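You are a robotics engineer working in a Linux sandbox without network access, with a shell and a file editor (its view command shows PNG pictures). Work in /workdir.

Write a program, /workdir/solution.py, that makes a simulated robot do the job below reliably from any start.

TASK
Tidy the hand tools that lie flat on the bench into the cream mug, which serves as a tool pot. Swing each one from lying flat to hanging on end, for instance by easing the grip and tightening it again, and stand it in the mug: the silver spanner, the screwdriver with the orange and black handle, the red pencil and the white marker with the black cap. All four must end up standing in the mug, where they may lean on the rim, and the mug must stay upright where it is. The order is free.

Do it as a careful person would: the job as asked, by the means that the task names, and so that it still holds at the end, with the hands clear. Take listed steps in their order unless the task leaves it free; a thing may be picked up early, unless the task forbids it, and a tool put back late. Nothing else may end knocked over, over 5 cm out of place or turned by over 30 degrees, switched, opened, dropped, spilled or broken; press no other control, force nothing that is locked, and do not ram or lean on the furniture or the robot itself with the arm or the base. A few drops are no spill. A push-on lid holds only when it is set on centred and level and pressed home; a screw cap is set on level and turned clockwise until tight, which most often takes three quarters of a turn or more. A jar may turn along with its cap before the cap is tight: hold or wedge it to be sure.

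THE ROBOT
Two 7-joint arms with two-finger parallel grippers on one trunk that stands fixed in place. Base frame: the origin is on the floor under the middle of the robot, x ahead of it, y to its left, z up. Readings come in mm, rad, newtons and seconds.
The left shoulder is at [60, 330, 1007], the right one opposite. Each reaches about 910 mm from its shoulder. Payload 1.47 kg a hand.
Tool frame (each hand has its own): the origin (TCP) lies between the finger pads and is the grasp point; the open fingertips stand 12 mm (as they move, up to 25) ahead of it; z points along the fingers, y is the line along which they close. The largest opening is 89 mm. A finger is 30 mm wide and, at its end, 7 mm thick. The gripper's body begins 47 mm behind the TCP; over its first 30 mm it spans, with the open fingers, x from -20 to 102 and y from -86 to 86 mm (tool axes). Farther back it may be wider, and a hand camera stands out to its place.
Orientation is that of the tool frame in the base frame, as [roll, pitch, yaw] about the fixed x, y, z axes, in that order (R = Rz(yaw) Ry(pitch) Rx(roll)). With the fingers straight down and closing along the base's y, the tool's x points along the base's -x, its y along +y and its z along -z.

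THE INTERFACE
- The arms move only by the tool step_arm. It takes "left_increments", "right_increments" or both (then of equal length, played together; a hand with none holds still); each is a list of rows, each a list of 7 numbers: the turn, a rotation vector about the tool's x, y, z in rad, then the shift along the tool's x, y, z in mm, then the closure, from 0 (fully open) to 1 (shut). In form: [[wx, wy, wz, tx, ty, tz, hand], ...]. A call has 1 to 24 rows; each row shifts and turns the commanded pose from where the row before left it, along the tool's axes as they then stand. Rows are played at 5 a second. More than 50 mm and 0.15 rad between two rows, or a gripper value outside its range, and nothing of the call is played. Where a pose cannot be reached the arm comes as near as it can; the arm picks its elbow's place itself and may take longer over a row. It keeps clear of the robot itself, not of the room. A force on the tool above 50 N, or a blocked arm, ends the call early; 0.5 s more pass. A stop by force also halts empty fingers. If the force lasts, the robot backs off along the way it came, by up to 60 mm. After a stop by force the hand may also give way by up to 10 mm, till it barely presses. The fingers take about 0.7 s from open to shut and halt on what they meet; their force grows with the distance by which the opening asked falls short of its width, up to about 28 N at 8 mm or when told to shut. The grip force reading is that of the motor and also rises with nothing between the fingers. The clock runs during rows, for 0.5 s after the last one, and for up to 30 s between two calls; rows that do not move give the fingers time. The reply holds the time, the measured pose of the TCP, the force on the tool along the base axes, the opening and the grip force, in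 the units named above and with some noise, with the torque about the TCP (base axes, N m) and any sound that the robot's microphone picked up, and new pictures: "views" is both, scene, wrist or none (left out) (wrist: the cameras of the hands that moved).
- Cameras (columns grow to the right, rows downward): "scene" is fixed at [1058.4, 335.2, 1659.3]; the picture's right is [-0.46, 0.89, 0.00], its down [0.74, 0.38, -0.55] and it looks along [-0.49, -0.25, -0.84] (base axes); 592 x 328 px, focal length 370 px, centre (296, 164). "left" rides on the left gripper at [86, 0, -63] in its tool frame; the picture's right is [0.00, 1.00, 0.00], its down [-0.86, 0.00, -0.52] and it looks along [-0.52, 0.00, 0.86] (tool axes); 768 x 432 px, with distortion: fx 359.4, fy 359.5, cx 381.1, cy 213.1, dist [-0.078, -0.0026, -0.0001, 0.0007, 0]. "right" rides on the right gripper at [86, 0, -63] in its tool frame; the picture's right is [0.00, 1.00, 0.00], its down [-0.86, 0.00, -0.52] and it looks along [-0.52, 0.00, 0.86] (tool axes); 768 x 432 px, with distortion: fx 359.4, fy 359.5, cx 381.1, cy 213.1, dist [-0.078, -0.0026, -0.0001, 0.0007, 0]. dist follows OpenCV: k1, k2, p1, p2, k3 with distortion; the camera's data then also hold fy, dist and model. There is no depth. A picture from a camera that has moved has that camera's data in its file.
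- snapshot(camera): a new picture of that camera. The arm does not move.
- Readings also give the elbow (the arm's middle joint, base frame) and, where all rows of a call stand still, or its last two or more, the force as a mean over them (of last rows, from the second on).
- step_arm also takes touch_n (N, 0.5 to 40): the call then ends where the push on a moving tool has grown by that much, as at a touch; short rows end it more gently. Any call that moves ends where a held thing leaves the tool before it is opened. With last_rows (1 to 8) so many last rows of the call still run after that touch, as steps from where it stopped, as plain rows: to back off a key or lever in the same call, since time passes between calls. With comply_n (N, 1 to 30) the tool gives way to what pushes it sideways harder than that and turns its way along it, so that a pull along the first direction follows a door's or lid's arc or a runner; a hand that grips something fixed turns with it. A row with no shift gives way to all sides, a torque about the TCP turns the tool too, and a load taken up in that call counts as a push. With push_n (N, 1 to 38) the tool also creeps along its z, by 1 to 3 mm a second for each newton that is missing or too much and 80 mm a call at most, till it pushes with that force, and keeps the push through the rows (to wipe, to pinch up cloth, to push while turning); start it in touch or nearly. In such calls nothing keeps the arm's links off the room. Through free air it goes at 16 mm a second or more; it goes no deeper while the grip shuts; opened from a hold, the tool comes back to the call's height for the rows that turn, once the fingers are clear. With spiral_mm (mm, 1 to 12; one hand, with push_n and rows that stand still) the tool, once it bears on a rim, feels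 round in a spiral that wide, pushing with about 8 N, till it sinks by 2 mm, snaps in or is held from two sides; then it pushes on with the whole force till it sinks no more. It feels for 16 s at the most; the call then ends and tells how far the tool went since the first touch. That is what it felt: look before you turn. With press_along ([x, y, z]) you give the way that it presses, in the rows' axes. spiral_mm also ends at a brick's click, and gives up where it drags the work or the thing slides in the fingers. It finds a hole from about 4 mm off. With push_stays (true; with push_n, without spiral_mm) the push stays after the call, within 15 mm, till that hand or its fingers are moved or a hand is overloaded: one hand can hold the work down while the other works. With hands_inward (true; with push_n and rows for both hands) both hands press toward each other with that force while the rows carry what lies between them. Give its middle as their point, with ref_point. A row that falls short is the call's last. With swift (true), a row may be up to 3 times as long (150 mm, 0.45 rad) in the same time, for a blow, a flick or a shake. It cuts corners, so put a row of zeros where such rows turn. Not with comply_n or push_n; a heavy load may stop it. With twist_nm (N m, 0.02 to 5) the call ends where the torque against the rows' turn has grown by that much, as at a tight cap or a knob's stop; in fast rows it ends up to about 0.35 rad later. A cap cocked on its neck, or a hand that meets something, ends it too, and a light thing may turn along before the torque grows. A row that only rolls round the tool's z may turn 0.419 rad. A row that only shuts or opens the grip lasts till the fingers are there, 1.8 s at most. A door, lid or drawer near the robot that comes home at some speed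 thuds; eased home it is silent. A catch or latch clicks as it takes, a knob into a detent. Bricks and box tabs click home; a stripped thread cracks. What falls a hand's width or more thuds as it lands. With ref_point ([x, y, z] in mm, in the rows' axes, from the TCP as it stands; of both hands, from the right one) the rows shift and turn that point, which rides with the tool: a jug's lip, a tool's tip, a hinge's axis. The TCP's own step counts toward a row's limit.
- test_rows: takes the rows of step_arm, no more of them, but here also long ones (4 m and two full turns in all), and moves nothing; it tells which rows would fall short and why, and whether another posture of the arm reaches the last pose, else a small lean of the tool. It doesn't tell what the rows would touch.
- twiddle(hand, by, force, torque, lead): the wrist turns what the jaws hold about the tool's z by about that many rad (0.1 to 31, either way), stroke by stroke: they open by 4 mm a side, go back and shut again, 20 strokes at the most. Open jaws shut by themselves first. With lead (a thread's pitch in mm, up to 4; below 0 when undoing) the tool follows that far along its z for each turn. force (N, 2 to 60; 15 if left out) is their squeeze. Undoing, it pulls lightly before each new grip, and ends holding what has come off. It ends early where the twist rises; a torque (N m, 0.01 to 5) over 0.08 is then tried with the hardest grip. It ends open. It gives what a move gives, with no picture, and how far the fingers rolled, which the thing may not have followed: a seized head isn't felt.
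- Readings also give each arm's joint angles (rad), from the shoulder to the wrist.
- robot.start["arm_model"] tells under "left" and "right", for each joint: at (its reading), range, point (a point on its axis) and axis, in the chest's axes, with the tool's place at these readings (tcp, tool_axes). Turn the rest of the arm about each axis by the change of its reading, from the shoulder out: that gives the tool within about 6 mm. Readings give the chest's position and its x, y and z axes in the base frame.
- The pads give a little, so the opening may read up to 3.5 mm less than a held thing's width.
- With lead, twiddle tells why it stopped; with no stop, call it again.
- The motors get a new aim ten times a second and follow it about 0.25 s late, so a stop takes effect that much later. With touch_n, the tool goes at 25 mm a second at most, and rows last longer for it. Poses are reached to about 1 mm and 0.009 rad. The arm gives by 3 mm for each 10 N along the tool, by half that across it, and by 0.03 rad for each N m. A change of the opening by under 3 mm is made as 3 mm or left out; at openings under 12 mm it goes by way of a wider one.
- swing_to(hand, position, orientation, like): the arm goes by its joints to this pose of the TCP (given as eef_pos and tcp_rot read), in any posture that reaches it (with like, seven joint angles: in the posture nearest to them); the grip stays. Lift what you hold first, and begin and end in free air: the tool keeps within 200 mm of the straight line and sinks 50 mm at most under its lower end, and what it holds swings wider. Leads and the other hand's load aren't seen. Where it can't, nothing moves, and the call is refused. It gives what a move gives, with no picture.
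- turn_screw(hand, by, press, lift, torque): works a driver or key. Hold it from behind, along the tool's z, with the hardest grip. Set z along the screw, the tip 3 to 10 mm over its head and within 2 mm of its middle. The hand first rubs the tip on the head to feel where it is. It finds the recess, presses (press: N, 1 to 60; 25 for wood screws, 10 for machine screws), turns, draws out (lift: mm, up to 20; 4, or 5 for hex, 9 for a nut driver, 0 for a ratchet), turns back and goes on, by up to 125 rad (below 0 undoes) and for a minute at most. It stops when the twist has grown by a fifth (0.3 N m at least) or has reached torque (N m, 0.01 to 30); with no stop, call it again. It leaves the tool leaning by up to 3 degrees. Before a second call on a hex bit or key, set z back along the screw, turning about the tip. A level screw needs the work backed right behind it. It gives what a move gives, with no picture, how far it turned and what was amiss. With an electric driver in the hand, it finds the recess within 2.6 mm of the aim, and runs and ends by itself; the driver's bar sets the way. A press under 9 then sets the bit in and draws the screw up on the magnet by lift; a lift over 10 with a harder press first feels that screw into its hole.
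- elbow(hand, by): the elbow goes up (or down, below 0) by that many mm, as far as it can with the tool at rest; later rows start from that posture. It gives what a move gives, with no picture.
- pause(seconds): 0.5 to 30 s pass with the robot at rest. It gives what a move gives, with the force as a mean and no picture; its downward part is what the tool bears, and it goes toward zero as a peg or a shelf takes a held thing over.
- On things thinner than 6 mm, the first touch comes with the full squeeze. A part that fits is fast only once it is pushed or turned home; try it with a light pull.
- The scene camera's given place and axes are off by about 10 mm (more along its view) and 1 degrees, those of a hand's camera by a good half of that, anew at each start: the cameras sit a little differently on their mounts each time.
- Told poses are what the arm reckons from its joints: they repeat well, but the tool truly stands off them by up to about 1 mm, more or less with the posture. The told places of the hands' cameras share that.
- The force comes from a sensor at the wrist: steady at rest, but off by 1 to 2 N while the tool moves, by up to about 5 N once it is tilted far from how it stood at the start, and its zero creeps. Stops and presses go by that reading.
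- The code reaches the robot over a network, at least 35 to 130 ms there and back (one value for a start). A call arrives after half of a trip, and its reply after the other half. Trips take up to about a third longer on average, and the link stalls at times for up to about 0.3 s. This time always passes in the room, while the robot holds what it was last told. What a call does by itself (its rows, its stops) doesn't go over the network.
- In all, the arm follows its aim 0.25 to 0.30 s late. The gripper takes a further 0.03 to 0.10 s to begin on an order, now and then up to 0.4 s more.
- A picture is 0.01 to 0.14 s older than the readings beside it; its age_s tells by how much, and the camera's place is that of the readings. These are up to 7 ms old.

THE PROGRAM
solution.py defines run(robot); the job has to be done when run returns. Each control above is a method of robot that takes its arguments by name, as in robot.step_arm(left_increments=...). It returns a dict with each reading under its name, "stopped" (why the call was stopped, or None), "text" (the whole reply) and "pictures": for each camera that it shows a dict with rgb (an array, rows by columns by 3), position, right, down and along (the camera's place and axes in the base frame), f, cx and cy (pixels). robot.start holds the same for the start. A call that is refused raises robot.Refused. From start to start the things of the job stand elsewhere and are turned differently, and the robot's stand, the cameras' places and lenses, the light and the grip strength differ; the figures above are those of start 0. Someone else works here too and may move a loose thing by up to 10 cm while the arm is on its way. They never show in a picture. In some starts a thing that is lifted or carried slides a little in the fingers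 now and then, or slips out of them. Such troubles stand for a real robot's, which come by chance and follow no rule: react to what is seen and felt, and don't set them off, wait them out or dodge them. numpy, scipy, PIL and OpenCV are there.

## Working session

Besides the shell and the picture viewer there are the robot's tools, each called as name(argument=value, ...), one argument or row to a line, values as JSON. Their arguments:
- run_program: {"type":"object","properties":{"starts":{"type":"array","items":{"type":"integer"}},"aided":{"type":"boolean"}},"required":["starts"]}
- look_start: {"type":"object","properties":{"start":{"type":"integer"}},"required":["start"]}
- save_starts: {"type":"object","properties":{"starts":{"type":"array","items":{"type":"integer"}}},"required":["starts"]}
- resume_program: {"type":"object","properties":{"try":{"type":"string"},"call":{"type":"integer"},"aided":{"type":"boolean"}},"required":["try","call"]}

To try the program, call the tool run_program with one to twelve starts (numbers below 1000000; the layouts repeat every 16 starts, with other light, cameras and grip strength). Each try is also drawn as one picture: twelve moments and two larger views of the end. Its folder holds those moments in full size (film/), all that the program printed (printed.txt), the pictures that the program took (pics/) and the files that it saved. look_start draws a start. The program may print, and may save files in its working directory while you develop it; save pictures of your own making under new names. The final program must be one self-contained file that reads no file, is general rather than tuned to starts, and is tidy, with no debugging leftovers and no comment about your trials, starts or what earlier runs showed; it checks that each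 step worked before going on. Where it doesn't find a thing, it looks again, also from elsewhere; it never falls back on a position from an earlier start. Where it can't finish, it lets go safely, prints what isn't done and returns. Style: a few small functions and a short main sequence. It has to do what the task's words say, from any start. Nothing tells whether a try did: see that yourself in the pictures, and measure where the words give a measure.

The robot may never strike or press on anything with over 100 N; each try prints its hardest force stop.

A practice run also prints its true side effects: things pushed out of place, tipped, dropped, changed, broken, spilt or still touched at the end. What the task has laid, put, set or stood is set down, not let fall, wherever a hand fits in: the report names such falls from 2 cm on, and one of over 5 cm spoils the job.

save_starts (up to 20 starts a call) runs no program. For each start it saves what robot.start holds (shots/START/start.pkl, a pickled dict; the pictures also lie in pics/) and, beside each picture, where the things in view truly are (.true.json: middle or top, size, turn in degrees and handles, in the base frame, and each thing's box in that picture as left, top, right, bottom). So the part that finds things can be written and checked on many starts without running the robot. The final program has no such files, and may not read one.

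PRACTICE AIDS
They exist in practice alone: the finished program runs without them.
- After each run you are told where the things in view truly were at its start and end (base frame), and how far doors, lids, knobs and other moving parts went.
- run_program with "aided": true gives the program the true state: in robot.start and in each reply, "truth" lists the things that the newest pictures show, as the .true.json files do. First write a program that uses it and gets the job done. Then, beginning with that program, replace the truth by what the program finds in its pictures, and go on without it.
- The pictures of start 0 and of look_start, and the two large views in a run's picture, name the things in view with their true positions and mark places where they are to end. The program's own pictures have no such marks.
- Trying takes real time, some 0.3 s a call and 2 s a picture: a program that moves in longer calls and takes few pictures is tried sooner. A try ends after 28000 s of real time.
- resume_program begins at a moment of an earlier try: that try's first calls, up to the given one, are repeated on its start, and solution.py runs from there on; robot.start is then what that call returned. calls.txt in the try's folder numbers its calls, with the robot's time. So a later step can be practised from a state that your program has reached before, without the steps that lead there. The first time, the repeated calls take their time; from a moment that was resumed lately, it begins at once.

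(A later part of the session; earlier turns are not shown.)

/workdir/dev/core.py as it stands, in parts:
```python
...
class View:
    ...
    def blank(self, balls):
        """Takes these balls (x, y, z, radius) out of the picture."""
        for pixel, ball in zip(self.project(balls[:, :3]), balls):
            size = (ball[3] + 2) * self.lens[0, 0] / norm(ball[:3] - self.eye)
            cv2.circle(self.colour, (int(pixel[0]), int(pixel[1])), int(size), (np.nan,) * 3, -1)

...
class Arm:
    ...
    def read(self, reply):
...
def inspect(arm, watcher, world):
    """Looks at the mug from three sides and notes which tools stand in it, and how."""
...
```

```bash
        inner, outer = map(view.at, self.probes(view.eye, start, axis, slack))
        inside = likeness(inner, self.box)
        edge = inside * (contrast(inner, outer) + np.maximum(inside - likeness(outer, self.box), 0)) / 2
        return np.minimum(edge[:, ::2], edge[:, 1::2])

    def appeared(self, before, view, start, axis, slack):
        """How well each pair of probes finds a change since `before` inside and none outside."""
        inner, outer = (contrast(before.at(p), view.at(p)) for p in self.probes(view.eye, start, axis, slack))
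        edge = np.maximum(inner - outer, 0)
        return np.minimum(edge[:, ::2], edge[:, 1::2])


@dataclass(frozen=True)
class Grip:
    reach: float             # from the tool's foot to the fingers
    flipped: bool = False    # the outline's far end is the foot
    pivot: float = 0.        # turn of the tool against the hand's x, about the closing line
    depth: float = 0.        # of the tool's axis ahead of the TCP
    cost: float = 0.

    def foot(self):
        """The tool's foot in the hand's axes."""
        return np.array([0, 0, self.depth]) - self.reach * np.array([np.cos(self.pivot), 0, np.sin(self.pivot)])


@dataclass(frozen=True, eq=False)
class Tool:
    name: str
    outline: Outline
    grips: tuple
    slot: tuple              # where its foot had best stand, from the mug's middle
    lean: tuple              # how far it is then leant over at the height of the rim
    upright: Outline = None  # its looks on end, where bare steel mirrors the bench

    def ends(self, foot, up, flipped):
        """Start and axis of the outline, from foot and axis of the tool; also the other way round."""
        return (foot + up * self.outline.length, -up) if flipped else (foot, up)

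    def balls(self, start, axis):
        places = np.linspace(3, self.outline.length - 3, 24)
        return np.column_stack([start + axis * places[:, None], self.outline.radius_at(places)])


SCREWDRIVER_HANDLE = (18, 14, 'orange'), (60, 16.5, 'black'), (81, 14, 'black'), (107, 12, 'orange')
TOOLS = (
    Tool('marker', Outline(18, (42, 9.3, 'black'), (50, 8.5, 'white'), (58.5, 8.5, 'black'), (136.5, 8.5, 'white')),
         (Grip(123), Grip(123, True, cost=12)), slot=(21, 8), lean=(0, 0)),
    Tool('screwdriver', Outline(31, *SCREWDRIVER_HANDLE, (192, 3, 'steel'), (205.5, 2.8, 'black')),
         (Grip(129, pivot=-.2), Grip(145, pivot=-.2, cost=20)), slot=(-2, -13), lean=(-1, -4),
         upright=Outline(31, *SCREWDRIVER_HANDLE, (192, 3, 'mirror'), (205.5, 2.8, 'black'))),
    Tool('pencil', Outline(8, (15, 2, None), (153, 3.7, 'red'), (166, 3.7, 'steel'), (175, 3.5, 'pink')),
         (Grip(147), Grip(147, True), Grip(125, cost=15), Grip(125, True, cost=15)), slot=(-22, 6), lean=(-7, -11)),
    Tool('spanner', Outline(8, (4, 12, None), (7, 13, 'steel'), (10, 14, 'steel'), (14, 14.5, 'steel'),
                            (18, 14, 'steel'), (22, 12.5, 'steel'), (45, 7.5, 'steel'), (160, 6, 'steel'),
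                            (165, 9.8, 'steel'), (170, 10.2, 'steel'), (176, 7, 'steel'),
                            borders=[(16, -1, 'steel'), (158.5, 1, 'steel'), (172.5, -1, 'steel')]),
         (Grip(126), Grip(112, True, cost=30)), slot=(-4, 20), lean=(-2, 8), upright=Outline(8, (176, 3.5, 'mirror'))))
MUG_HANDLE = Outline(12, (28, 6.5, 'cream'))


def find_lying(tool, views):
    """Start and axis of a tool that lies on the bench, and how well it matches."""
    outline, z = tool.outline, BENCH + tool.outline.thickness / 2

    def pose(x):
        return at_height(x, z) - heading(x[..., 2]) * outline.length / 2, heading(x[..., 2])

    def score(x, slack):
        return agreement([outline.painted(view, *pose(x), slack) for view in views])

    points, angles = map(np.concatenate, zip(*(v.streaks(outline.paints, z, 6000 // len(views)) for v in views)))
    angles += np.pi * RANDOM.integers(2, size=len(angles))
    middles = points + heading(angles) * RANDOM.uniform(-.4, .4, (len(angles), 1)) * outline.length
    rough, _ = climb(score, np.column_stack([middles[:, :2], angles]), np.array([7, 7, .07]), 1.6)
    either_way = [rough + heading(rough[2]) * shift + UP * turn for shift in range(-40, 41, 2) for turn in (0, np.pi)]
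    best, match = climb(score, np.array(either_way), np.array([2.5, 2.5, .02]), 1.6)
    return pose(best), match


def find_mug(views):
    """The middle of the mug's base, by its rim, and how well that matches."""
    z, ring = BENCH + MUG_HEIGHT, heading(np.arange(28) * 2 * np.pi / 28)
    radius = (MUG_INSIDE + MUG_OUTSIDE) / 2

    def score(x, slack):
        probes = []
        for view in views:
            inner, rim, outer = (view.at(at_height(x, z)[:, None] + ring * (radius + d)) for d in (-slack, 0, slack))
            probes.append(likeness(rim, PAINTS['cream']) * (contrast(rim, inner) + contrast(rim, outer)) / 2)
        return agreement(probes)

    points, angles = map(np.concatenate, zip(*(v.streaks(['cream'], z, 4000 // len(views)) for v in views)))
    middles = points + heading(angles + np.pi / 2) * RANDOM.choice([-radius, radius], (len(angles), 1))
    best, match = climb(score, middles[:, :2], np.array([6, 6]), 3)
    return at_height(best, BENCH), match


def find_handle(views, mug):
    """The direction in which the mug's handle points."""
    ways = heading(np.arange(90) * 2 * np.pi / 90)
    starts = mug + ways * (MUG_OUTSIDE + 4) + UP * 78
    return ways[np.argmax(agreement([MUG_HANDLE.painted(view, starts, ways, 4) for view in views]))]


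def find_held(tool, grip, arm, before, view):
    """The grip as it now is, for the tool may have slid or turned in the fingers, and how well it matches."""
    outline = tool.upright or tool.outline

    def score(x, slack):
        reach, pivot, depth = x.T[..., None]
        up = np.cos(pivot) * arm.axes[:, 0] + np.sin(pivot) * arm.axes[:, 2]
        pose = tool.ends(arm.place + depth * arm.axes[:, 2] - reach * up, up, grip.flipped)
        return agreement([outline.appeared(before, view, *pose, slack), outline.painted(view, *pose, slack)])

    seeds = [grip.reach, grip.pivot - .5, grip.depth] + RANDOM.uniform(-1, 1, (5000, 3)) * [35, 1.1, 6]
    (reach, pivot, depth), match = climb(score, seeds, np.array([5, .04, 2]), 3)
    return Grip(reach, grip.flipped, pivot, depth), match


def find_standing(tool, flipped, views, mug):
    """Start and axis of a tool that stands in the mug, and how well it matches."""
    outline, rim = tool.upright or tool.outline, BENCH + MUG_HEIGHT

    def pose(x):
        foot = mug + at_height(x[..., :2], MUG_FLOOR)
        return tool.ends(foot, unit(mug + at_height(x[..., 2:], MUG_HEIGHT) - foot), flipped)

    def score(x, slack):
        start, axis = pose(x)
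        points, probes = start[:, None] + axis[:, None] * outline.place[::2], []
        for view in views:
            crossing = points + (view.eye - points) * (rim - points[..., 2:]) / (view.eye[2] - points[..., 2:])
            walled = (points[..., 2] < rim) & (norm((crossing - mug)[..., :2]) > MUG_INSIDE - 3)
            hidden = walled | (points[..., 2] < rim - 35)
            probes.append(np.where(hidden, np.nan, outline.painted(view, start, axis, slack)))
        return agreement(probes) * (norm(x.reshape(-1, 2, 2)).max(1) < MUG_INSIDE + 5 - outline.thickness / 2)

    seeds = RANDOM.uniform(-MUG_INSIDE, MUG_INSIDE, (12000, 2, 2))
    best, match = climb(score, seeds[norm(seeds).max(1) < MUG_INSIDE].reshape(-1, 4), np.array([5, 5, 3, 3]), 3.5)
    return pose(best), match


@dataclass
class World:
    """What is known of the bench."""
    mug: np.ndarray = None
    handle: np.ndarray = None
    lying: dict = field(default_factory=dict)       # tool: (start, axis)
    standing: dict = field(default_factory=dict)    # tool: (start, axis), as seen in the mug
    flipped: dict = field(default_factory=dict)     # tool: which way up it was last brought to the mug
    failed: list = field(default_factory=list)      # (tool, hand, grip) of the grasps that came to nothing

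    def room(self, balls, tools):
        """The least distance of each set of balls from these tools."""
        room = np.full(balls.shape[:-2], 99.)
        for ball in (ball for tool, pose in tools.items() for ball in tool.balls(*pose)):
            room = np.minimum(room, (norm(balls[..., :3] - ball[:3]) - balls[..., 3]).min(-1) - ball[3])
        return room

    def room_by_mug(self, balls):
        """The least distance of each set of balls from the mug, its handle and what stands in it."""
        offset = balls[..., :3] - self.mug
        body = np.maximum(norm(offset[..., :2]) - MUG_OUTSIDE, offset[..., 2] - MUG_HEIGHT)
        handle = np.maximum(norm((offset - self.handle * 60)[..., :2]) - 17, offset[..., 2] - MUG_HEIGHT + 8)
        return np.minimum((np.minimum(body, handle) - balls[..., 3]).min(-1), self.room(balls, self.standing))


# ---------------------------------------------------------------- the arms

def hand_balls(place, axes, opening):
    """Balls that fill a hand: fingers, knuckles, body, wrist and camera."""
    gap = opening / 2
    half = np.array([(10, gap + 4, 19, 5), (0, gap + 4, 19, 5), (-10, gap + 4, 19, 5), (7, gap + 7, 3, 9),
                     (-7, gap + 7, 3, 9), (0, gap + 15, -20, 16), (0, 45, -45, 21), (0, 25, -78, 34), (0, 18, -130, 42),
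                     (0, 0, -200, 55), (92, 8, -80, 24), (55, 0, -90, 22), (-40, 10, -100, 22)])
    balls = np.vstack([half, half * (1, -1, 1, 1)])
    return np.column_stack([place + balls[:, :3] @ axes.T, balls[:, 3]])


def shifted(balls, shifts):
    return balls + np.pad(shifts, [(0, 0)] * (shifts.ndim - 1) + [(0, 1)])[..., None, :]


class Arm:
    def __init__(self, robot, name):
        self.robot, self.name, self.side = robot, name, 1 if name == 'left' else -1
        self.shoulder = np.add(robot.start['chest position'], robot.start['arm_model'][name]['point'][0])
        self.closure, self.held_width, self.fix = 0., 0., None
        self.read(robot.start)

    def read(self, reply):
        self.place = np.array(reply[f'{self.name}_eef_pos'])
        self.axes = Rotation.from_euler('xyz', reply[f'{self.name}_tcp_rot']).as_matrix()
        self.width, self.roll = reply[f'{self.name}_width'], reply[f'{self.name}_joint angles'][6] * self.side
        if self.width < self.held_width / 2:
            self.held_width = 0.
            raise Setback('it slipped out of the fingers')
        return reply['stopped']

    def play(self, rows, **guard):
        """Plays the rows and tells why they were stopped, if they were."""
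        for i in range(0, len(rows), 24):
            stopped = self.read(self.robot.step_arm(**{f'{self.name}_increments': rows[i:i + 24]}, **guard))
            if stopped:
                return stopped

    def follow(self, poses, step=35., **guard):
        place, axes, rows = self.place, self.axes, []
        for to_place, to_axes in poses:
            turn = Rotation.from_matrix(axes.T @ to_axes).as_rotvec()
            count = int(max(norm(to_place - place) / step, norm(turn) / .13)) + 1
            for i in range(count):
                shift = (to_place - place) @ axes @ Rotation.from_rotvec(turn * i / count).as_matrix()
                rows.append([*(turn / count).tolist(), *(shift / count).tolist(), self.closure])
            place, axes = to_place, to_axes
        return self.play(rows, **guard)

    def shift(self, by, **options):
        return self.follow([(self.place + by, self.axes)], **options)

    def stance(self):
        """Place, yaw and tilt of the hand."""
        yaw = bearing(np.cross(UP, self.axes[:, 1]))
        return self.place, yaw, np.arctan2(self.axes[:, 2] @ heading(yaw), -self.axes[2, 2])

    def route(self, stances):
        """Poses through these stances, turning the way round that the wrist's roll allows."""
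        place, yaw, tilt = self.stance()
        roll, poses = self.roll + wrap(yaw - bearing(place - self.shoulder) - self.roll), []
        yaw = roll + bearing(place - self.shoulder)
        for to_place, to_yaw, to_tilt in stances:
            outward = bearing(to_place - self.shoulder)
            to_yaw = outward + wrap(to_yaw - outward)
            count = int(max(norm(to_place - place) / 34, np.hypot(to_yaw - yaw, to_tilt - tilt) / .125)) + 1
            poses += [(place + (to_place - place) * s, attitude(yaw + (to_yaw - yaw) * s, tilt + (to_tilt - tilt) * s))
                      for s in np.arange(1, count + 1) / count]
            place, yaw, tilt = to_place, to_yaw, to_tilt
        return poses

    def go(self, *stances):
        """Goes through the stances and tells whether it got there."""
        poses = self.route(stances)
        self.follow(poses)
        place, axes = poses[-1]
        return norm(self.place - place) < 6 and Rotation.from_matrix(self.axes.T @ axes).magnitude() < .06

    def overreach(self, place):
        """How far a place lies beyond what the arm reaches with the fingers down."""
        wrist = place + UP * 247 - self.shoulder
        return norm(wrist[:2]) - 76 - np.sqrt(max(628 ** 2 - wrist[2] ** 2, 0))

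    def above(self, place, z):
        """The point at height z that is nearest above the place and in reach."""
        place = at_height(place, z)
        return place - heading(bearing(place - self.shoulder)) * max(0, self.overreach(place))

    def set_opening(self, width):
        self.closure, self.held_width = float(np.clip(1 - width / 89, 0, 1)), 0.
        self.play([[0.] * 6 + [self.closure]])

    def raise_elbow(self):
        self.read(self.robot.elbow(hand=self.name, by=200))

    def park(self):
        """Backs off, rises and waits in front of its shoulder with open fingers."""
        _, yaw, tilt = self.stance()
        if self.place[2] < TRAVEL - 40:
            back = self.place - self.axes[:, 2] * 50
            self.go((back, yaw, tilt), (self.above(back, TRAVEL) if tilt < .5 else at_height(back, TRAVEL), yaw, tilt))
        self.go((at_height(self.shoulder + (340, 0, 0), TRAVEL + 90), -.3 * self.side, .5))
        self.set_opening(89)
        self.raise_elbow()

    def look(self):
        picture = self.robot.snapshot(camera=self.name)['pictures'][self.name]
        return View(picture, np.zeros(6) if self.fix is None else self.fix)

    def look_at(self, target, yaw, tilt, distance):
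        self.go((target - attitude(yaw, tilt) @ (SIGHT * distance + CAMERA), yaw, tilt))
        return self.look()

    def toward(self, mug):
        """The yaw at which the level hand comes at the mug with its elbow high: from its own side."""
        return bearing(mug - self.shoulder) - .8 * self.side


# ---------------------------------------------------------------- looking around

def survey(arm, world, offset=(0, 0)):
    """Looks at the arm's half of the bench from four sides and notes what lies there."""
    middle = at_height(np.array([600, 50 + 210 * arm.side]) + offset, BENCH)
    views = [arm.look_at(middle + (ahead, -inward * arm.side, 0), yaw * arm.side, tilt, distance)
             for ahead, inward, yaw, tilt, distance in
             ((20, 0, 1.4, .26, 370), (40, 0, 0, .7, 420), (-40, 0, -1.4, .54, 355), (-20, 80, -.35, .35, 355))]
    arm.park()
    if arm.fix is None:
        arm.fix = calibrate(views)
    for tool in TOOLS:
        if tool not in world.standing:
            pose, match = find_lying(tool, views)
            if match > .32:
                world.lying[tool] = pose
    return views


def search(arms, world, found):
    """Surveys from ever other places until `found` says so."""
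    views = []
    for offset, arm in product([(0, 0), (-90, -70), (40, 90)], arms):
        views += survey(arm, world, np.multiply(offset, (1, arm.side)))
        if found(views):
            return True
    return False


def note_mug(world, views, least=.3):
    mug, match = find_mug(views)
    if match > least:
        world.mug = mug
    return match > least


def watch(watcher, arm, mug):
    """A side view of the mug and of the place where the other arm's tool hangs before it."""
    target = mug + UP * 140 - heading(arm.toward(mug)) * 60
    return watcher.look_at(target, bearing(mug - watcher.shoulder) + .25 * watcher.side, 1.4, 300)


def inspect(arm, watcher, world):
    """Looks at the mug from three sides and notes which tools stand in it, and how."""
    views = [watch(watcher, arm, world.mug)]
    watcher.park()
    views += [arm.look_at(world.mug + UP * 125, arm.toward(world.mug), tilt, 280) for tilt in (1.2, .6)]
    arm.park()
    if not note_mug(world, views):
        raise Setback('the mug is not where it was')
    world.handle, world.standing = find_handle(views, world.mug), {}
    for tool in (tool for tool in TOOLS if tool in world.flipped and tool not in world.lying):
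        pose, match = find_standing(tool, world.flipped[tool], views, world.mug)
        if match > .1:
            world.standing[tool] = pose
            for view in views:
                view.blank(tool.balls(*pose))


# ---------------------------------------------------------------- planning

def plan_grasp(arms, world, tool):
    """The arm, grip, stance and opening with the most room and reach."""
    others = {other: pose for other, pose in world.lying.items() if other is not tool}
    plans = []
    for arm, grip in product(arms, tool.grips):
        foot, up = tool.ends(*world.lying[tool], grip.flipped)
        length, yaw = tool.outline.length, bearing(up)
        width = 2 * tool.outline.radius_at(length - grip.reach if grip.flipped else grip.reach)
        axes, pinch = attitude(yaw, grip.pivot), foot + up * grip.reach
        place = at_height(pinch - axes[:, 2] * (FINGERTIP - tool.outline.thickness / 2), BENCH + FINGERTIP)
        hand = shifted(hand_balls(place, axes, width + 14), np.arange(0, 200, 25)[:, None] * UP)
        cost = (grip.cost + 25 * world.failed.count((tool, arm.name, grip))
                + 4 * max(0, 15 - world.room_by_mug(hand).min()) + 4 * max(0, 2 - world.room(hand[0], others))
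                + 6 * max(0, arm.overreach(place + UP * 60) + 5) + 80 * ((place - world.mug)[1] * arm.side < 0)
                + 3 * abs(wrap(yaw - bearing(place - arm.shoulder)) + .8 * arm.side))
        plans.append((cost, arm, grip, (place, yaw, grip.pivot), width))
    return min(plans, key=lambda plan: plan[0])[1:]


def plan_carry(arm, world, tool, grip):
    """Stances that bring the level tool to the place of the swing: low, if the mug is not in the way."""
    place, yaw, tilt = arm.stance()
    toward = arm.toward(world.mug)
    goal = world.mug - heading(toward) * 210
    up = np.array([np.cos(grip.pivot), 0, np.sin(grip.pivot)])
    plans = []
    for cost, z, aside in ((0, 80, 0), (3, 80, 70), (6, 80, 140), (20, TRAVEL - BENCH, 0)):
        stances = [(arm.above(place, BENCH + z), yaw, tilt),
                   (arm.above(place + (0, aside * arm.side, 0), BENCH + z), yaw, tilt),
                   (at_height(goal, BENCH + z), toward - .4 * arm.side, tilt)]
        poses = arm.route(stances)[1:]
        hand = np.array([hand_balls(p, axes, arm.width) for p, axes in poses])
        load = np.array([tool.balls(*tool.ends(p + axes @ grip.foot(), axes @ up, grip.flipped)) for p, axes in poses])
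        plans.append((cost + 2 * max(0, 20 - world.room_by_mug(np.hstack([hand, load])).min()), stances))
    return min(plans, key=lambda plan: plan[0])[1]


def plan_slot(arm, world, tool, grip, blocked):
    """Where to stand the foot, and the hand's yaw: the way down with the most room for tool and hand."""
    feet = at_height(np.array(list(product(range(-30, 31, 2), repeat=2))), 0)
    feet = feet[norm(feet) < MUG_INSIDE - tool.outline.thickness / 2]
    floor, plans = world.mug + UP * MUG_FLOOR, []
    for swerve in (0, -.3, .3):
        yaw = arm.toward(world.mug) + swerve
        axes = attitude(yaw, np.pi / 2 + grip.pivot)
        rod = tool.balls(*tool.ends(floor, UP, grip.flipped))
        flat = np.maximum(rod[:, 3:] - tool.outline.thickness / 2 - 1, 0)
        rod = np.vstack([rod + np.hstack([flat * way * axes[:, 1], -flat]) for way in (-1, 1)])
        hand = hand_balls(floor - axes @ grip.foot(), axes, arm.width + 8)
        down = np.arange(0, 106, 15)[:, None] * UP
        path = np.vstack([down, down[-1] - np.arange(15, 76, 20)[:, None] * heading(yaw)])
        wall = (MUG_INSIDE - norm((shifted(rod, feet)[..., :3] - floor)[..., :2]) - rod[:, 3]).min(1)
        by_rod = np.min([world.room(shifted(rod, feet + step), world.standing) for step in path], 0)
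        by_hand = np.min([world.room_by_mug(shifted(hand, feet + step)) for step in path[::2]], 0)
        cost = (np.maximum(0, 6 - wall) ** 2 + .6 * np.maximum(0, 6 - by_rod) ** 2 + .4 * np.maximum(0, 6 - by_hand) ** 2
                + 1.5 * norm(feet[:, :2] - tool.slot) + 15 * abs(swerve)
                + sum(12 * np.maximum(0, 9 - norm(feet - foot)) for foot in blocked))
        plans.append((cost.min(), feet[cost.argmin()], yaw))
    return min(plans, key=lambda plan: plan[0])[1:]


# ---------------------------------------------------------------- the steps

def reach_for(arms, world, tool):
    """Brings a hand over the tool, following it if it has been moved. Gives the last plan."""
    arm, grip, (place, yaw, tilt), width = plan_grasp(arms, world, tool)
    for _ in range(4):
        arm.set_opening(width + 14)
        arm.go((arm.above(arm.place, max(TRAVEL, arm.place[2])), *arm.stance()[1:]), (arm.above(place, TRAVEL), yaw, tilt))
        if not arm.go((arm.above(place, BENCH + 105), yaw, tilt)):
            world.failed.append((tool, arm.name, grip))
            raise Setback('the hand does not get over it')
        pose, match = find_lying(tool, [arm.look()])
        if match < .35:
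            pose, match = find_lying(tool, [arm.look_at(at_height(place, BENCH) - heading(yaw) * 40, yaw, tilt, 370)])
        if match < .35:
            raise Setback('it is not where it was seen')
        world.lying[tool] = pose
        plan = plan_grasp(arms, world, tool)
        if plan[0] is not arm:
            arm.park()
        elif arm.place[2] < BENCH + 120 and norm(plan[2][0] - place) < 20 and abs(wrap(plan[2][1] - yaw)) < .15:
            return plan
        arm, grip, (place, yaw, tilt), width = plan
    raise Setback('it does not stay in one place')


def pick(arms, world, tool):
    """Pinches the tool with the fingertips down on the bench. Gives the arm and its grip."""
    arm, grip, (place, yaw, tilt), width = reach_for(arms, world, tool)
    world.failed.append((tool, arm.name, grip))
    if not arm.go((place + UP * 45, yaw, tilt)):
        raise Setback('the hand does not get down to it')
    if not arm.follow([(place + UP * 10, attitude(yaw, tilt))], 5, touch_n=3):
        arm.follow([(place - UP * 6, attitude(yaw, tilt))], 2, touch_n=3)
    if arm.place[2] > place[2] + 3 + 15 * abs(tilt):
        raise Setback('a finger came down on something')
    arm.set_opening(0)
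    if abs(arm.width - width) > 3.5:
        arm.set_opening(max(width, arm.width) + 14)
        raise Setback('the fingers did not close on it')
    world.failed.pop()
    del world.lying[tool]
    arm.held_width = arm.width
    return arm, Grip(grip.reach, grip.flipped, grip.pivot, FINGERTIP - tool.outline.thickness / 2)


def hanging(grip, foot, yaw):
    """The stance in which the tool hangs straight down with its foot at this point."""
    tilt = np.pi / 2 + grip.pivot
    return foot - attitude(yaw, tilt) @ grip.foot(), yaw, tilt


def swing(arm, world, grip, carry):
    """Carries the tool clear of the mug and swings it from level to hanging on end."""
    place, yaw, tilt = carry[-1]
    if not arm.go(*carry, (at_height(place, max(place[2], BENCH + 140)), yaw, tilt)):
        raise Setback('the hand does not get to the place of the swing')
    arm.raise_elbow()
    toward = arm.toward(world.mug)
    if not arm.go(hanging(grip, world.mug - heading(toward) * 200 + UP * 115, toward)):
        raise Setback('the wrist does not swing it on end')


def lower(arm, tool, grip, foot, yaw):
    """Lowers the hanging tool by touch, leaning it over at the last. Tells whether it got to the bottom."""
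    place, _, tilt = hanging(grip, foot, yaw)
    lean = Rotation.from_rotvec(np.cross(UP, (*tool.lean, 0)) / (MUG_HEIGHT - MUG_FLOOR)).as_matrix()
    leant, leant_axes = foot + lean @ (place - foot), lean @ attitude(yaw, tilt)
    if not arm.follow([(place + UP * 35, attitude(yaw, tilt)), (leant + UP * 12, leant_axes)], 5, touch_n=3):
        arm.follow([(leant - UP * 12, leant_axes)], 2, touch_n=2)
    return (arm.place + arm.axes @ grip.foot() - foot)[2] < 14


def stand(arm, watcher, world, tool, grip):
    """Stands the hanging tool in the mug, measuring both anew until the foot hangs over a free place."""
    before = watch(watcher, arm, world.mug)
    note_mug(world, [before])
    toward = arm.toward(world.mug)
    arm.go(hanging(grip, world.mug - heading(toward) * 125 + UP * 115, toward))
    blocked, slot = [], None
    for _ in range(10):
        view, mug = watcher.look(), world.mug
        if not note_mug(world, [view], .25):
            raise Setback('the mug is not in sight')
        seen, match = find_held(tool, grip, arm, before, view)
        if match > .18 and (norm((seen.foot() - grip.foot())[1:]) > 5 or abs(seen.reach - grip.reach) > 7):
            grip, slot = seen, None
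        if slot is None or norm(world.mug - mug) > 5:
            slot, yaw = plan_slot(arm, world, tool, grip, blocked)
            over = world.mug + slot + UP * (MUG_HEIGHT + 17)
            far = norm((arm.place + arm.axes @ grip.foot() - over)[:2]) > 60
            if not arm.go(*[hanging(grip, over - heading(yaw) * 80, yaw)] * int(far), hanging(grip, over, yaw)):
                raise Setback('the hand does not get over the mug')
            world.flipped[tool] = grip.flipped
        elif lower(arm, tool, grip, world.mug + slot + UP * MUG_FLOOR, yaw):
            arm.set_opening(arm.width + 12)
            arm.shift(-arm.axes[:, 2] * 40 + UP * 4, step=8)
            arm.shift(-heading(yaw) * 70 + UP * 120)
            return arm.set_opening(89)
        else:
            arm.go(hanging(grip, over, yaw))
            blocked, slot = blocked + [slot], None
    raise Setback('it does not go down in the mug')


def lay_back(arm, carry, start):
    """Takes the tool back the way it came and sets it down."""
    place, yaw, tilt = arm.stance()
    clear = [(at_height(place, max(place[2], TRAVEL + 20)), yaw, tilt)] if tilt > .5 else []
    arm.go(*clear, (at_height(carry[-1][0], max(place[2], BENCH + 140)), *carry[-1][1:]), *carry[::-1])
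    arm.follow([(start[0] - UP * 3, attitude(*start[1:]))], 4, touch_n=4)
    arm.set_opening(arm.width + 14)


def tidy(arms, world, tool):
    """One attempt at taking a tool from the bench to the mug."""
    if tool not in world.lying and not search(arms, world, lambda _: tool in world.lying):
        if tool in world.flipped:
            inspect(*arms, world)
        return
    arm, grip = pick(arms, world, tool)
    watcher = arms[1 - arms.index(arm)]
    start, carry = arm.stance(), plan_carry(arm, world, tool, grip)
    try:
        swing(arm, world, grip, carry)
        stand(arm, watcher, world, tool, grip)
    finally:
        if arm.held_width:
            lay_back(arm, carry, start)
    inspect(arm, watcher, world)


def run(robot):
    arms, world = [Arm(robot, 'left'), Arm(robot, 'right')], World()
    for arm in arms:
        _, yaw, tilt = arm.stance()
        arm.go((at_height(arm.shoulder + (320, 0, 0), TRAVEL + 110), yaw + 1.2 * arm.side, tilt))

    def mug_found(views):
        if len(views) >= 8 and note_mug(world, views[-8:], .18):
            world.handle = find_handle(views, world.mug)
            return True

    if not search(arms, world, mug_found):
        return print('Nothing is done: the mug was not found.')
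    for tool in [tool for tool in TOOLS for _ in range(4)] * 2:
        if tool not in world.standing:
            try:
                tidy(arms, world, tool)
            except (Setback, robot.Refused) as trouble:
                print(f'{tool.name}: {trouble}')
                world.lying.pop(tool, None)
                for arm in sorted(arms, key=lambda arm: arm.place[2]):
                    arm.park()
    missing = [tool.name for tool in TOOLS if tool not in world.standing]
    print(f'Not standing in the mug: {", ".join(missing)}.' if missing else 'All four tools stand in the mug.')
EOF
cat > dev/wrap.py <<'EOF'


# ================================================================ dev logging
import pickle as _pk, time as _time, builtins as _bi, traceback as _tb
_LOG, _PICS, _CALLS, _T, _ST = [], [], [], {}, dict(n=0, clock=0)
def _log(*a): _LOG.append('%3d %6.1f ' % (_ST['n'], _ST['clock']) + ' '.join(map(str, a)))
def print(*a): _log('PRINT', *a); _bi.print(*a)
np.set_printoptions(suppress=True, linewidth=200, precision=1)
_TN = {'spanner': 'spanner', 'pencil': 'pencil', 'screwdriver': 'cross screwdriver', 'marker': 'whiteboard marker'}
class _Robot:
    def __init__(s, r): s.r = r; s.start = r.start; s.Refused = r.Refused
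    def __getattr__(s, k):
        f = getattr(s.r, k)
        def g(**kw):
            r = f(**kw); _ST['n'] += 1; _ST['clock'] = r.get('clock', _ST['clock'])
            for t in r.get('truth', []): _T[t['name']] = t
            if k == 'snapshot':
                p = dict(r['pictures'][kw['camera']]); p['rgb'] = cv2.imencode('.png', p['rgb'])[1]
                r['pictures'][kw['camera']]['id'] = p['id'] = len(_PICS); _PICS.append(dict(pic=p, hand=kw['camera'], truth=r.get('truth'), n=_ST['n']))
            else:
                h = kw.get('hand') or ('left' if 'left_increments' in kw else 'right')
                _log('     ', k[:5], h[0], np.round(r[h + '_eef_pos']).astype(int), 'w', r[h + '_width'], 'q', np.round(r[h + '_joint angles'], 1), 'elb', int(r[h + '_elbow'][2]), 'F', np.round(r[h + '_wrist_force']), ('STOP ' + str(r['stopped'])[:60]) if r['stopped'] else '', r.get('sound') or '')
            return r
        return g
def _err(tool, pose):
    t = _T.get(_TN[tool.name])
    mid = pose[0] + pose[1] * (tool.outline.length / 2 + (12 if tool.name == 'marker' else 0))
    return 'mid %s ax %s err %s' % (mid.round(), np.round(pose[1] * 100), (mid - t['centre']) if t else '')
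def _hook(name, show):
    f = globals()[name]
    def g(*a, **k):
        t = _time.time(); r = f(*a, **k)
        try: _log(name, show(r, *a), '(%.1fs)' % (_time.time() - t))
        except Exception as e: _log(name, 'logerr', repr(e))
        return r
    globals()[name] = g
_ids = lambda vs: [v.picture['id'] for v in vs]
def _rec(kind, **k): _CALLS.append(dict(kind=kind, n=_ST['n'], truth=dict(_T), **k)); return ''
def _tmug():
    if 'mug' in _T: return np.array(_T['mug']['centre']) - 17.5 * heading(np.radians(_T['mug']['yaw']))
_hook('calibrate', lambda r, vs: '%s %s' % (r[:3], np.degrees(r[3:])) + _rec('fix', fix=r, ids=_ids(vs)))
_hook('find_lying', lambda r, t, vs: '%s %s %.2f %s' % (t.name, _ids(vs), r[1], _err(t, r[0])) + _rec('lying', tool=t.name, ids=_ids(vs), r=r))
_hook('find_mug', lambda r, vs: '%s %.2f %s err %s' % (_ids(vs), r[1], r[0], (r[0] - _tmug())[:2] if 'mug' in _T else '') + _rec('mug', ids=_ids(vs), r=r))
_hook('find_handle', lambda r, vs, m: '%d true %s' % (np.degrees(bearing(r)), _T.get('mug', {}).get('yaw')))
def _held(r, t, g, arm, b, v):
    s = r[0]; up = arm.axes @ [np.cos(s.pivot), 0, np.sin(s.pivot)]; pose = t.ends(arm.place + arm.axes @ s.foot(), up, s.flipped)
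    return '%s %s %.2f reach %.0f pivot %.0f depth %.0f %s' % (t.name, _ids([b, v]), r[1], s.reach, np.degrees(s.pivot), s.depth, _err(t, pose)) + _rec('held', tool=t.name, ids=_ids([b, v]), r=(pose, r[1]), grip=(g.reach, g.flipped, g.pivot, g.depth), place=arm.place, axes=arm.axes)
_hook('find_held', _held)
_hook('find_standing', lambda r, t, f, vs, m: '%s %s %.2f %s' % (t.name, _ids(vs), r[1], _err(t, r[0])) + _rec('standing', tool=t.name, ids=_ids(vs), r=r, flipped=f, mug=m))
_hook('plan_grasp', lambda r, *a: '%s %s %s yaw %d' % (r[0].name, (r[1].reach, r[1].flipped), r[2][0], np.degrees(r[2][1])))
_hook('plan_carry', lambda r, *a: '%s' % [s[0].round() for s in r])
_hook('plan_slot', lambda r, arm, w, *a: '%s swerve %.1f' % (r[0], r[1] - arm.toward(w.mug)))
_hook('lower', lambda r, arm, t, g, foot, yaw: '%s foot %s' % (r, arm.place + arm.axes @ g.foot() - foot))
_go = Arm.go
def _go2(s, *st):
    ok = _go(s, *st)
    if not ok: _log('SHORT', s.name, st[-1][0].round(), np.degrees(st[-1][1:]).round(), 'by', (s.place - st[-1][0]).round(), np.degrees(Rotation.from_matrix(s.axes.T @ attitude(*st[-1][1:])).magnitude()).round())
    return ok
Arm.go = _go2
_run = run
def run(robot):
    try: _run(_Robot(robot))
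    except Exception: _log(_tb.format_exc()); raise
    finally:
        open('log.txt', 'w').write('\n'.join(_LOG) + '\n'); _pk.dump(dict(pics=_PICS, calls=_CALLS), open('rec.pkl', 'wb'))
EOF
cat dev/core.py dev/wrap.py > solution.py
cat > dev/t1.py <<'EOF'
import sys; sys.path.insert(0,'dev')
from core import *
import pickle, time
FIX = pickle.load(open('tmp/fix.pkl','rb'))
NAMES={'spanner':'spanner','pencil':'pencil','screwdriver':'cross screwdriver','marker':'whiteboard marker'}
np.set_printoptions(suppress=True,linewidth=220,precision=1)
class A: pass
for run in sorted(FIX):
    R=pickle.load(open(run+'/rec.pkl','rb')); print(run); fix={}
    for h in ['left','right']:
        t=time.time(); V=[View(x['pic'],np.zeros(6)) for x in R if x['tag']=='survey' and x['hand']==h]; fix[h]=calibrate(V); d=fix[h]-FIX[run][h][:6]
        print('  fix diff',d[:3],np.degrees(d[3:]),'%.1fs'%(time.time()-t))
    for x in R: x['v']=View(x['pic'],fix[x['hand']])
    V=[x['v'] for x in R if x['tag']=='survey']; mug,m=find_mug(V); T={t['name']:t for x in R[:8] for t in x['truth']}
    print('  mug %.2f'%m,mug-T['mug']['centre']+17.5*heading(np.radians(T['mug']['yaw'])),'handle',np.degrees(bearing(find_handle(V,mug))).round(),T['mug']['yaw'])
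    G={x['tag']:x for x in R}; fl={}
    for tool in TOOLS:
        tn=NAMES[tool.name]; L=tool.outline.length; off=L/2+(12 if tool.name=='marker' else 0)
        x=G['swung '+tn]; a=A(); a.place,a.axes,w=x['other']['left' if x['hand']=='right' else 'right']
        back={'marker':11,'screwdriver':78,'spanner':45,'pencil':22}[tool.name]
        res=[find_held(tool,Grip(L-back,f,0,25-tool.outline.thickness/2),a,G['empty '+tn]['v'],x['v']) for f in (False,True)]
        s,val=max(res,key=lambda r:r[1]); fl[tool]=s.flipped
        st,ax=tool.ends(a.place+a.axes@s.foot(),a.axes@[np.cos(s.pivot),0,np.sin(s.pivot)],s.flipped); T={t['name']:t for t in x['truth']}
        print('  held',tool.name,w,'%.2f'%val,np.array([s.reach,np.degrees(s.pivot),s.depth]),a.axes.T@(st+ax*off-T[tn]['centre']) if tn in T else '')
    X=[G[t+' pencil'] for t in ['left','side','top']]; V=[x['v'] for x in X]; T={t['name']:t for x in X for t in x['truth']}; mug,_=find_mug(V)
    print('  handle',np.degrees(bearing(find_handle(V,mug))).round(),T['mug']['yaw'])
    for tool in TOOLS:
        t=time.time(); (st,ax),val=find_standing(tool,fl[tool],V,mug); off=tool.outline.length/2+(12 if tool.name=='marker' else 0)
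        print('  standing',tool.name,'%.2f'%val,st+ax*off-T[NAMES[tool.name]]['centre'] if NAMES[tool.name] in T else 'absent','%.1fs'%(time.time()-t))
        if val>.1:
            for v in V: v.blank(tool.balls(st,ax))
EOF
python3 dev/t1.py
```

```text
runs/004_start0
  fix diff [0.3 0.  0.3] [ 0. -0.  0.] 0.9s
  fix diff [ 0.4 -0.4  0. ] [-0.1 -0.1 -0. ] 0.8s
  mug 0.37 [ -0.2  -0.5 -47. ] handle 76.0 77.0
  held marker 16.8 0.37 [121.6   1.   18.1] [2.8 1.2 0.5]
  held screwdriver 6.0 0.44 [129.1  -9.5  18.6] [-2.8  2.   3. ]
  held pencil 7.6 0.57 [151.   -1.4  22.3] [ 0.1 -0.5  1.6]
  held spanner 12.8 0.38 [128.1  -1.1  22.9] [ 1.5 -0.8  0.4]
  handle 76.0 77.0
  standing marker 0.54 [ 1.3 -2.7  3.1] 0.5s
  standing screwdriver 0.32 [-1.8  3.  -0.1] 0.7s
  standing pencil 0.51 [ 0.2 -2.6  1.3] 0.5s
  standing spanner 0.47 [-3.8 33.9 12. ] 0.5s
runs/005_start1
  fix diff [ 0.1  0.1 -0.1] [ 0. -0.  0.] 0.9s
  fix diff [-0.1  0.9  0.5] [ 0.  -0.  -0.6] 0.8s
  mug 0.45 [ -1.1  -2.6 -47. ] handle 116.0 116.0
  held marker 16.7 0.47 [122.1   1.2  16.4] [ 3.6 -0.1 -0.8]
  held screwdriver 0.0 0.14 [124.3 -87.5  18.8] [243.9  33.7  91.2]
  held pencil 7.1 0.60 [150.3  -0.   22.5] [1.4 0.2 0.6]
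  held spanner 18.4 0.42 [129.2 -31.2  29.6] [-3.9 -1.8 -0.2]
  handle 144.0 145.0
  standing marker 0.43 [-1.5 -3.   3.1] 0.5s
  standing screwdriver 0.16 [ 65.6 227.7  94.5] 0.8s
  standing pencil 0.06 [ -0.5 -19.7  -3.8] 0.6s
  standing spanner 0.17 [40.9 26.6 33.5] 0.5s
runs/005_start12
  fix diff [ 0.1 -0.2 -0.5] [-0.  0.  0.] 0.8s
  fix diff [-0.5  2.8 -1.2] [ 0.4  0.1 -0.3] 0.9s
  mug 0.46 [ -0.4   0.6 -47. ] handle 12.0 14.0
  held marker 16.8 0.40 [123.6  -0.2  19.1] [ 1.4 -0.1  2.7]
  held screwdriver 6.1 0.38 [125.9  -8.4  21.6] [-0.4  0.6  6.9]
  held pencil 0.0 0.09 [143.5 -16.1  17.1] [213.6 170.  266.4]
  held spanner 17.2 0.41 [121.3  -6.1  23.6] [ 2.7  1.6 -1.2]
  handle 12.0 12.0
  standing marker 0.44 [ 0.7 -0.5  3.1] 0.5s
  standing screwdriver 0.35 [-0.9  4.5 -0.2] 0.7s
  standing pencil 0.10 [ -48.2 -376.9   89.9] 0.6s
  standing spanner 0.46 [-9.1 -7.7 13.9] 0.5s
runs/005_start2
  fix diff [ 1.4 -0.5 -0.3] [-0.  -0.1 -0.1] 0.9s
  fix diff [ 1.  -0.1 -0.6] [ 0.  -0.2 -0.2] 0.9s
  mug 0.35 [  0.9   0.1 -47. ] handle 160.0 159.0
  held marker 16.8 0.40 [123.5   1.9  18.4] [ 2.8 -0.8  0.5]
  held screwdriver 0.0 0.16 [124.1 -84.   24.1] [250.5  11.6 135.4]
  held pencil 7.2 0.61 [149.2   0.1  23.4] [2.  0.4 0.2]
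  held spanner 18.8 0.40 [132.3  -9.1  22.5] [-2.5  1.1 -1.5]
  handle 160.0 159.0
  standing marker 0.44 [ 0.  -2.   3.1] 0.5s
  standing screwdriver 0.17 [ 74.8 261.9  94.7] 0.7s
  standing pencil 0.11 [-28.8 -11.7  -7.6] 0.6s
  standing spanner 0.19 [ 14.5 -34.5  13.5] 0.5s
runs/005_start3
  fix diff [-0.  -0.3  0.2] [-0.  -0.  -0.1] 0.7s
  fix diff [-0.   0.6 -0. ] [ 0.1  0.  -0.1] 0.7s
  mug 0.24 [  2.5  -2.  -47. ] handle -52.0 -51.0
  held marker 16.8 0.51 [125.2  -1.6  16.5] [ 0.2 -0.  -0.6]
  held screwdriver 6.1 0.47 [125.   -6.8  20.6] [1.2 0.7 4.4]
  held pencil 7.2 0.71 [152.3   0.7  25.7] [ 0.5 -0.1  2.2]
  held spanner 0.0 0.19 [107.6 -86.   20.3] [243.7 -48.3 140.5]
  handle -48.0 -51.0
  standing marker 0.33 [-0.1 -3.3  3.1] 0.5s
  standing screwdriver 0.34 [-0.7  4.3  1.7] 0.7s
  standing pencil 0.55 [2.4 1.5 2.1] 0.6s
  standing spanner 0.46 [  90.8 -179.4   90.7] 0.5s
runs/005_start5
  fix diff [ 0.2 -0.3  0.1] [-0. -0. -0.] 0.9s
  fix diff [ 0.2  0.1 -0.8] [ 0. -0.  0.] 0.9s
  mug 0.33 [ -2.3   0.5 -47. ] handle 92.0 96.0
  held marker 16.7 0.48 [122.5   1.9  14.9] [ 1.9 -0.  -2.7]
  held screwdriver 5.9 0.44 [127.   -8.2  18.2] [-1.8 -0.2  3.4]
  held pencil 0.0 0.11 [192.7 -29.2  20.5] [174.1 -22.9 142.7]
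  held spanner 0.0 0.20 [ 92.5 -83.   10.2] [ 244.1 -137.3   69.7]
  handle 96.0 96.0
  standing marker 0.47 [-0.5 -1.8  3.1] 0.5s
  standing screwdriver 0.31 [-1.1  5.5  1.7] 0.7s
  standing pencil 0.16 [  72.8 -162.9   83.4] 0.6s
  standing spanner 0.22 [163.4 -91.1  90.9] 0.5s
runs/005_start7
  fix diff [ 0.7 -0.4  1. ] [-0.  -0.1 -0. ] 0.8s
  fix diff [0.7 0.5 0.2] [ 0.  -0.   0.1] 0.8s
  mug 0.44 [ -0.1   0.4 -47. ] handle 12.0 14.0
  held marker 18.7 0.50 [124.9   0.8  17.6] [-2.   0.9  0.1]
  held screwdriver 5.9 0.39 [129.4 -10.2  15. ] [-3.6  0.3  0.5]
  held pencil 0.0 0.13 [190.9  33.8  15.7] [180.  123.1 116.8]
  held spanner 18.7 0.44 [124.6 -13.1  29.3] [ 5.   0.1 -0.4]
  handle 12.0 14.0
  standing marker 0.39 [-5.7  5.3 -0.5] 0.5s
  standing screwdriver 0.37 [-0.4  4.  -2. ] 0.7s
  standing pencil 0.14 [ -47.7 -283.5   87. ] 0.6s
  standing spanner 0.24 [ -54.3 -141.7   82. ] 0.5s
```

```bash
cd /workdir; python3 - <<'EOF'
s=open('dev/core.py').read()
s=s.replace("size = (ball[3] + 2) *","size = (ball[3] + 5) *").replace("if match > .18 and (norm","if match > .27 and (norm").replace("        if match > .1:\n","        if match > .24:\n")
s=s.replace("""    failed: list = field""","""    missing: set = field(default_factory=set)       # tools that no search has found
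    failed: list = field""")
s=s.replace("""        if tool in world.flipped:
            inspect(*arms, world)
        return
""","""        world.missing.add(tool)
        return inspect(*arms, world)
""")
s=s.replace("        if tool not in world.standing:\n            try:","        if tool not in world.standing and tool not in world.missing:\n            try:")
open('dev/core.py','w').write(s)
EOF
cat dev/core.py dev/wrap.py > solution.py; python3 dev/t1.py | grep 'standing spanner'
```

```text
  standing spanner 0.22 [ 1.9 -9.9  7.8] 0.6s
  standing spanner 0.19 [31.4 74.6 33.9] 0.8s
  standing spanner 0.46 [-4.4 -2.1 13.9] 0.6s
  standing spanner 0.21 [ 6.2 -1.4 -2. ] 0.6s
  standing spanner 0.49 [  90.4 -178.6   90.8] 0.6s
  standing spanner 0.21 [188.9 -83.   90.8] 0.6s
  standing spanner 0.23 [ -53.5 -142.5   82.7] 0.5s
```

run_program(
  starts=[0,1,4,6],
  aided=true,
)

```text
start 0: the program ran to its end; ended at 459 s after 255 calls; force stops 0; side effects: none; picture: runs/007_start0/film.png
truly, at the start (base frame, mm): spanner middle [638.0, 392.0, 754.0], turned -88.0 degrees; mug middle [688.0, 95.0, 797.0], turned 77.0 degrees; cross screwdriver middle [612.0, -47.0, 765.0], turned -16.0 degrees; pencil middle [747.0, 392.0, 754.0], turned -89.0 degrees; whiteboard marker middle [677.0, -176.0, 759.0], turned -90.0 degrees; black marker cap middle [620.0, -176.0, 759.0], turned -90.0 degrees
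truly, at the end (base frame, mm): spanner middle [677.0, 109.0, 844.0], turned -84.0 degrees; mug middle [688.0, 95.0, 797.0], turned 77.0 degrees; cross screwdriver middle [675.0, 64.0, 858.0], turned -88.0 degrees; pencil middle [655.0, 68.0, 838.0], turned -102.0 degrees; whiteboard marker middle [703.0, 84.0, 834.0], turned 41.0 degrees
truly, parts that move: home key slides from 0 (shut) to 2 (open) mm: -0 at the start, -0 to -0 on the way, -0 at the end; shutter key slides from 0 (shut) to 2 (open) mm: -0 at the start, -0 to -0 on the way, -0 at the end; tilt down key slides from 0 (shut) to 2 (open) mm: -0 at the start, -0 to -0 on the way, -0 at the end; tilt up key slides from 0 (shut) to 2 (open) mm: -0 at the start, -0 to -0 on the way, -0 at the end; elbow down key slides from 0 (shut) to 2 (open) mm: -0 at the start, -0 to -0 on the way, -0 at the end; tight bore of the green idler wheel slides from 0 (shut) to 5 (open) mm: 0 at the start, 0 to 0 on the way, 0 at the end; parts scale tare button slides from 0 (shut) to 2 (open) mm: -0 at the start, -0 to -0 on the way, -0 at the end; lens focus ring turns from 0 (shut) to 120 (open) degrees: 0 at the start, 0 to 0 on the way, 0 at the end
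Not standing in the mug: spanner.

start 1: the program ran to its end; ended at 488 s after 273 calls; force stops 0; side effects: none; picture: runs/007_start1/film.png
truly, at the start (base frame, mm): spanner middle [656.0, 217.0, 754.0], turned 166.0 degrees; mug middle [672.0, 90.0, 797.0], turned 116.0 degrees; cross screwdriver middle [590.0, -200.0, 765.0], turned -90.0 degrees; pencil middle [731.0, 406.0, 754.0], turned -136.0 degrees; whiteboard marker middle [677.0, -226.0, 759.0], turned -90.0 degrees; black marker cap middle [620.0, -226.0, 759.0], turned -90.0 degrees
truly, at the end (base frame, mm): spanner middle [672.0, 105.0, 843.0], turned -71.0 degrees; mug middle [672.0, 90.0, 797.0], turned 116.0 degrees; cross screwdriver middle [667.0, 61.0, 858.0], turned -102.0 degrees; pencil middle [650.0, 67.0, 838.0], turned 77.0 degrees; whiteboard marker middle [699.0, 79.0, 834.0], turned 37.0 degrees
truly, parts that move: home key slides from 0 (shut) to 2 (open) mm: -0 at the start, -0 to -0 on the way, -0 at the end; tilt down key slides from 0 (shut) to 2 (open) mm: -0 at the start, -0 to -0 on the way, -0 at the end; shutter key slides from 0 (shut) to 2 (open) mm: -0 at the start, -0 to -0 on the way, -0 at the end; elbow down key slides from 0 (shut) to 2 (open) mm: -0 at the start, -0 to -0 on the way, -0 at the end; tilt up key slides from 0 (shut) to 2 (open) mm: -0 at the start, -0 to -0 on the way, -0 at the end; elbow up key slides from 0 (shut) to 2 (open) mm: -0 at the start, -0 to -0 on the way, -0 at the end; lift down key slides from 0 (shut) to 2 (open) mm: -0 at the start, -0 to -0 on the way, -0 at the end; tight bore of the green idler wheel slides from 0 (shut) to 5 (open) mm: 0 at the start, 0 to 0 on the way, 0 at the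 end
pencil: the fingers did not close on it
Not standing in the mug: spanner.

start 4: the program ran to its end; ended at 630 s after 352 calls; force stops 0; side effects: none; picture: runs/007_start4/film.png
truly, at the start (base frame, mm): spanner middle [624.0, 231.0, 754.0], turned 167.0 degrees; mug middle [697.0, 7.0, 797.0], turned -92.0 degrees; cross screwdriver middle [541.0, -219.0, 765.0], turned -90.0 degrees; pencil middle [685.0, 395.0, 754.0], turned -67.0 degrees; whiteboard marker middle [677.0, -226.0, 759.0], turned -90.0 degrees
truly, at the end (base frame, mm): spanner middle [682.0, 39.0, 829.0], turned -50.0 degrees; mug middle [697.0, 7.0, 797.0], turned -92.0 degrees; cross screwdriver middle [708.0, 78.0, 828.0], turned -104.0 degrees; pencil middle [713.0, 10.0, 830.0], turned -69.0 degrees; whiteboard marker middle [716.0, 39.0, 835.0], turned 7.0 degrees
truly, parts that move: home key slides from 0 (shut) to 2 (open) mm: -0 at the start, -0 to -0 on the way, -0 at the end; tilt down key slides from 0 (shut) to 2 (open) mm: -0 at the start, -0 to -0 on the way, -0 at the end; shutter key slides from 0 (shut) to 2 (open) mm: -0 at the start, -0 to -0 on the way, -0 at the end; elbow down key slides from 0 (shut) to 2 (open) mm: -0 at the start, -0 to -0 on the way, -0 at the end; tilt up key slides from 0 (shut) to 2 (open) mm: -0 at the start, -0 to -0 on the way, -0 at the end; elbow up key slides from 0 (shut) to 2 (open) mm: -0 at the start, -0 to -0 on the way, -0 at the end; lift down key slides from 0 (shut) to 2 (open) mm: -0 at the start, -0 to -0 on the way, -0 at the end; parts scale tare button slides from 0 (shut) to 2 (open) mm: -0 at the start, -0 to -0 on the way, -0 at the end
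spanner: it slipped out of the fingers
Not standing in the mug: screwdriver, spanner.

start 6: the program ran to its end; ended at 303 s after 168 calls; force stops 0; side effects: none; picture: runs/007_start6/film.png
truly, at the start (base frame, mm): spanner middle [480.0, 260.0, 754.0], turned -98.0 degrees; mug middle [627.0, 141.0, 797.0], turned -16.0 degrees; cross screwdriver middle [516.0, -100.0, 765.0], turned -138.0 degrees; pencil middle [648.0, 279.0, 754.0], turned -153.0 degrees; whiteboard marker middle [627.0, -226.0, 759.0], turned -90.0 degrees; black marker cap middle [570.0, -226.0, 759.0], turned -90.0 degrees
truly, at the end (base frame, mm): spanner middle [599.0, 176.0, 843.0], turned -80.0 degrees; mug middle [626.0, 140.0, 797.0], turned -18.0 degrees; cross screwdriver middle [630.0, 130.0, 854.0], turned -20.0 degrees; pencil middle [595.0, 123.0, 833.0], turned 108.0 degrees; whiteboard marker middle [633.0, 155.0, 835.0], turned 64.0 degrees; black marker cap middle [631.0, 153.0, 777.0], turned 64.0 degrees
truly, parts that move: home key slides from 0 (shut) to 2 (open) mm: -0 at the start, -0 to -0 on the way, -0 at the end; shutter key slides from 0 (shut) to 2 (open) mm: -0 at the start, -0 to -0 on the way, -0 at the end; tilt down key slides from 0 (shut) to 2 (open) mm: -0 at the start, -0 to -0 on the way, -0 at the end; tilt up key slides from 0 (shut) to 2 (open) mm: -0 at the start, -0 to -0 on the way, -0 at the end; elbow down key slides from 0 (shut) to 2 (open) mm: -0 at the start, -0 to -0 on the way, -0 at the end; elbow up key slides from 0 (shut) to 2 (open) mm: -0 at the start, -0 to -0 on the way, -0 at the end; lens focus ring turns from 0 (shut) to 120 (open) degrees: 0 at the start, 0 to 0 on the way,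 0 at the end; camera head turns from 0 (shut) to 40 (open) degrees: 0 at the start, 0 to 0 on the way, 0 at the end
All four tools stand in the mug.
```

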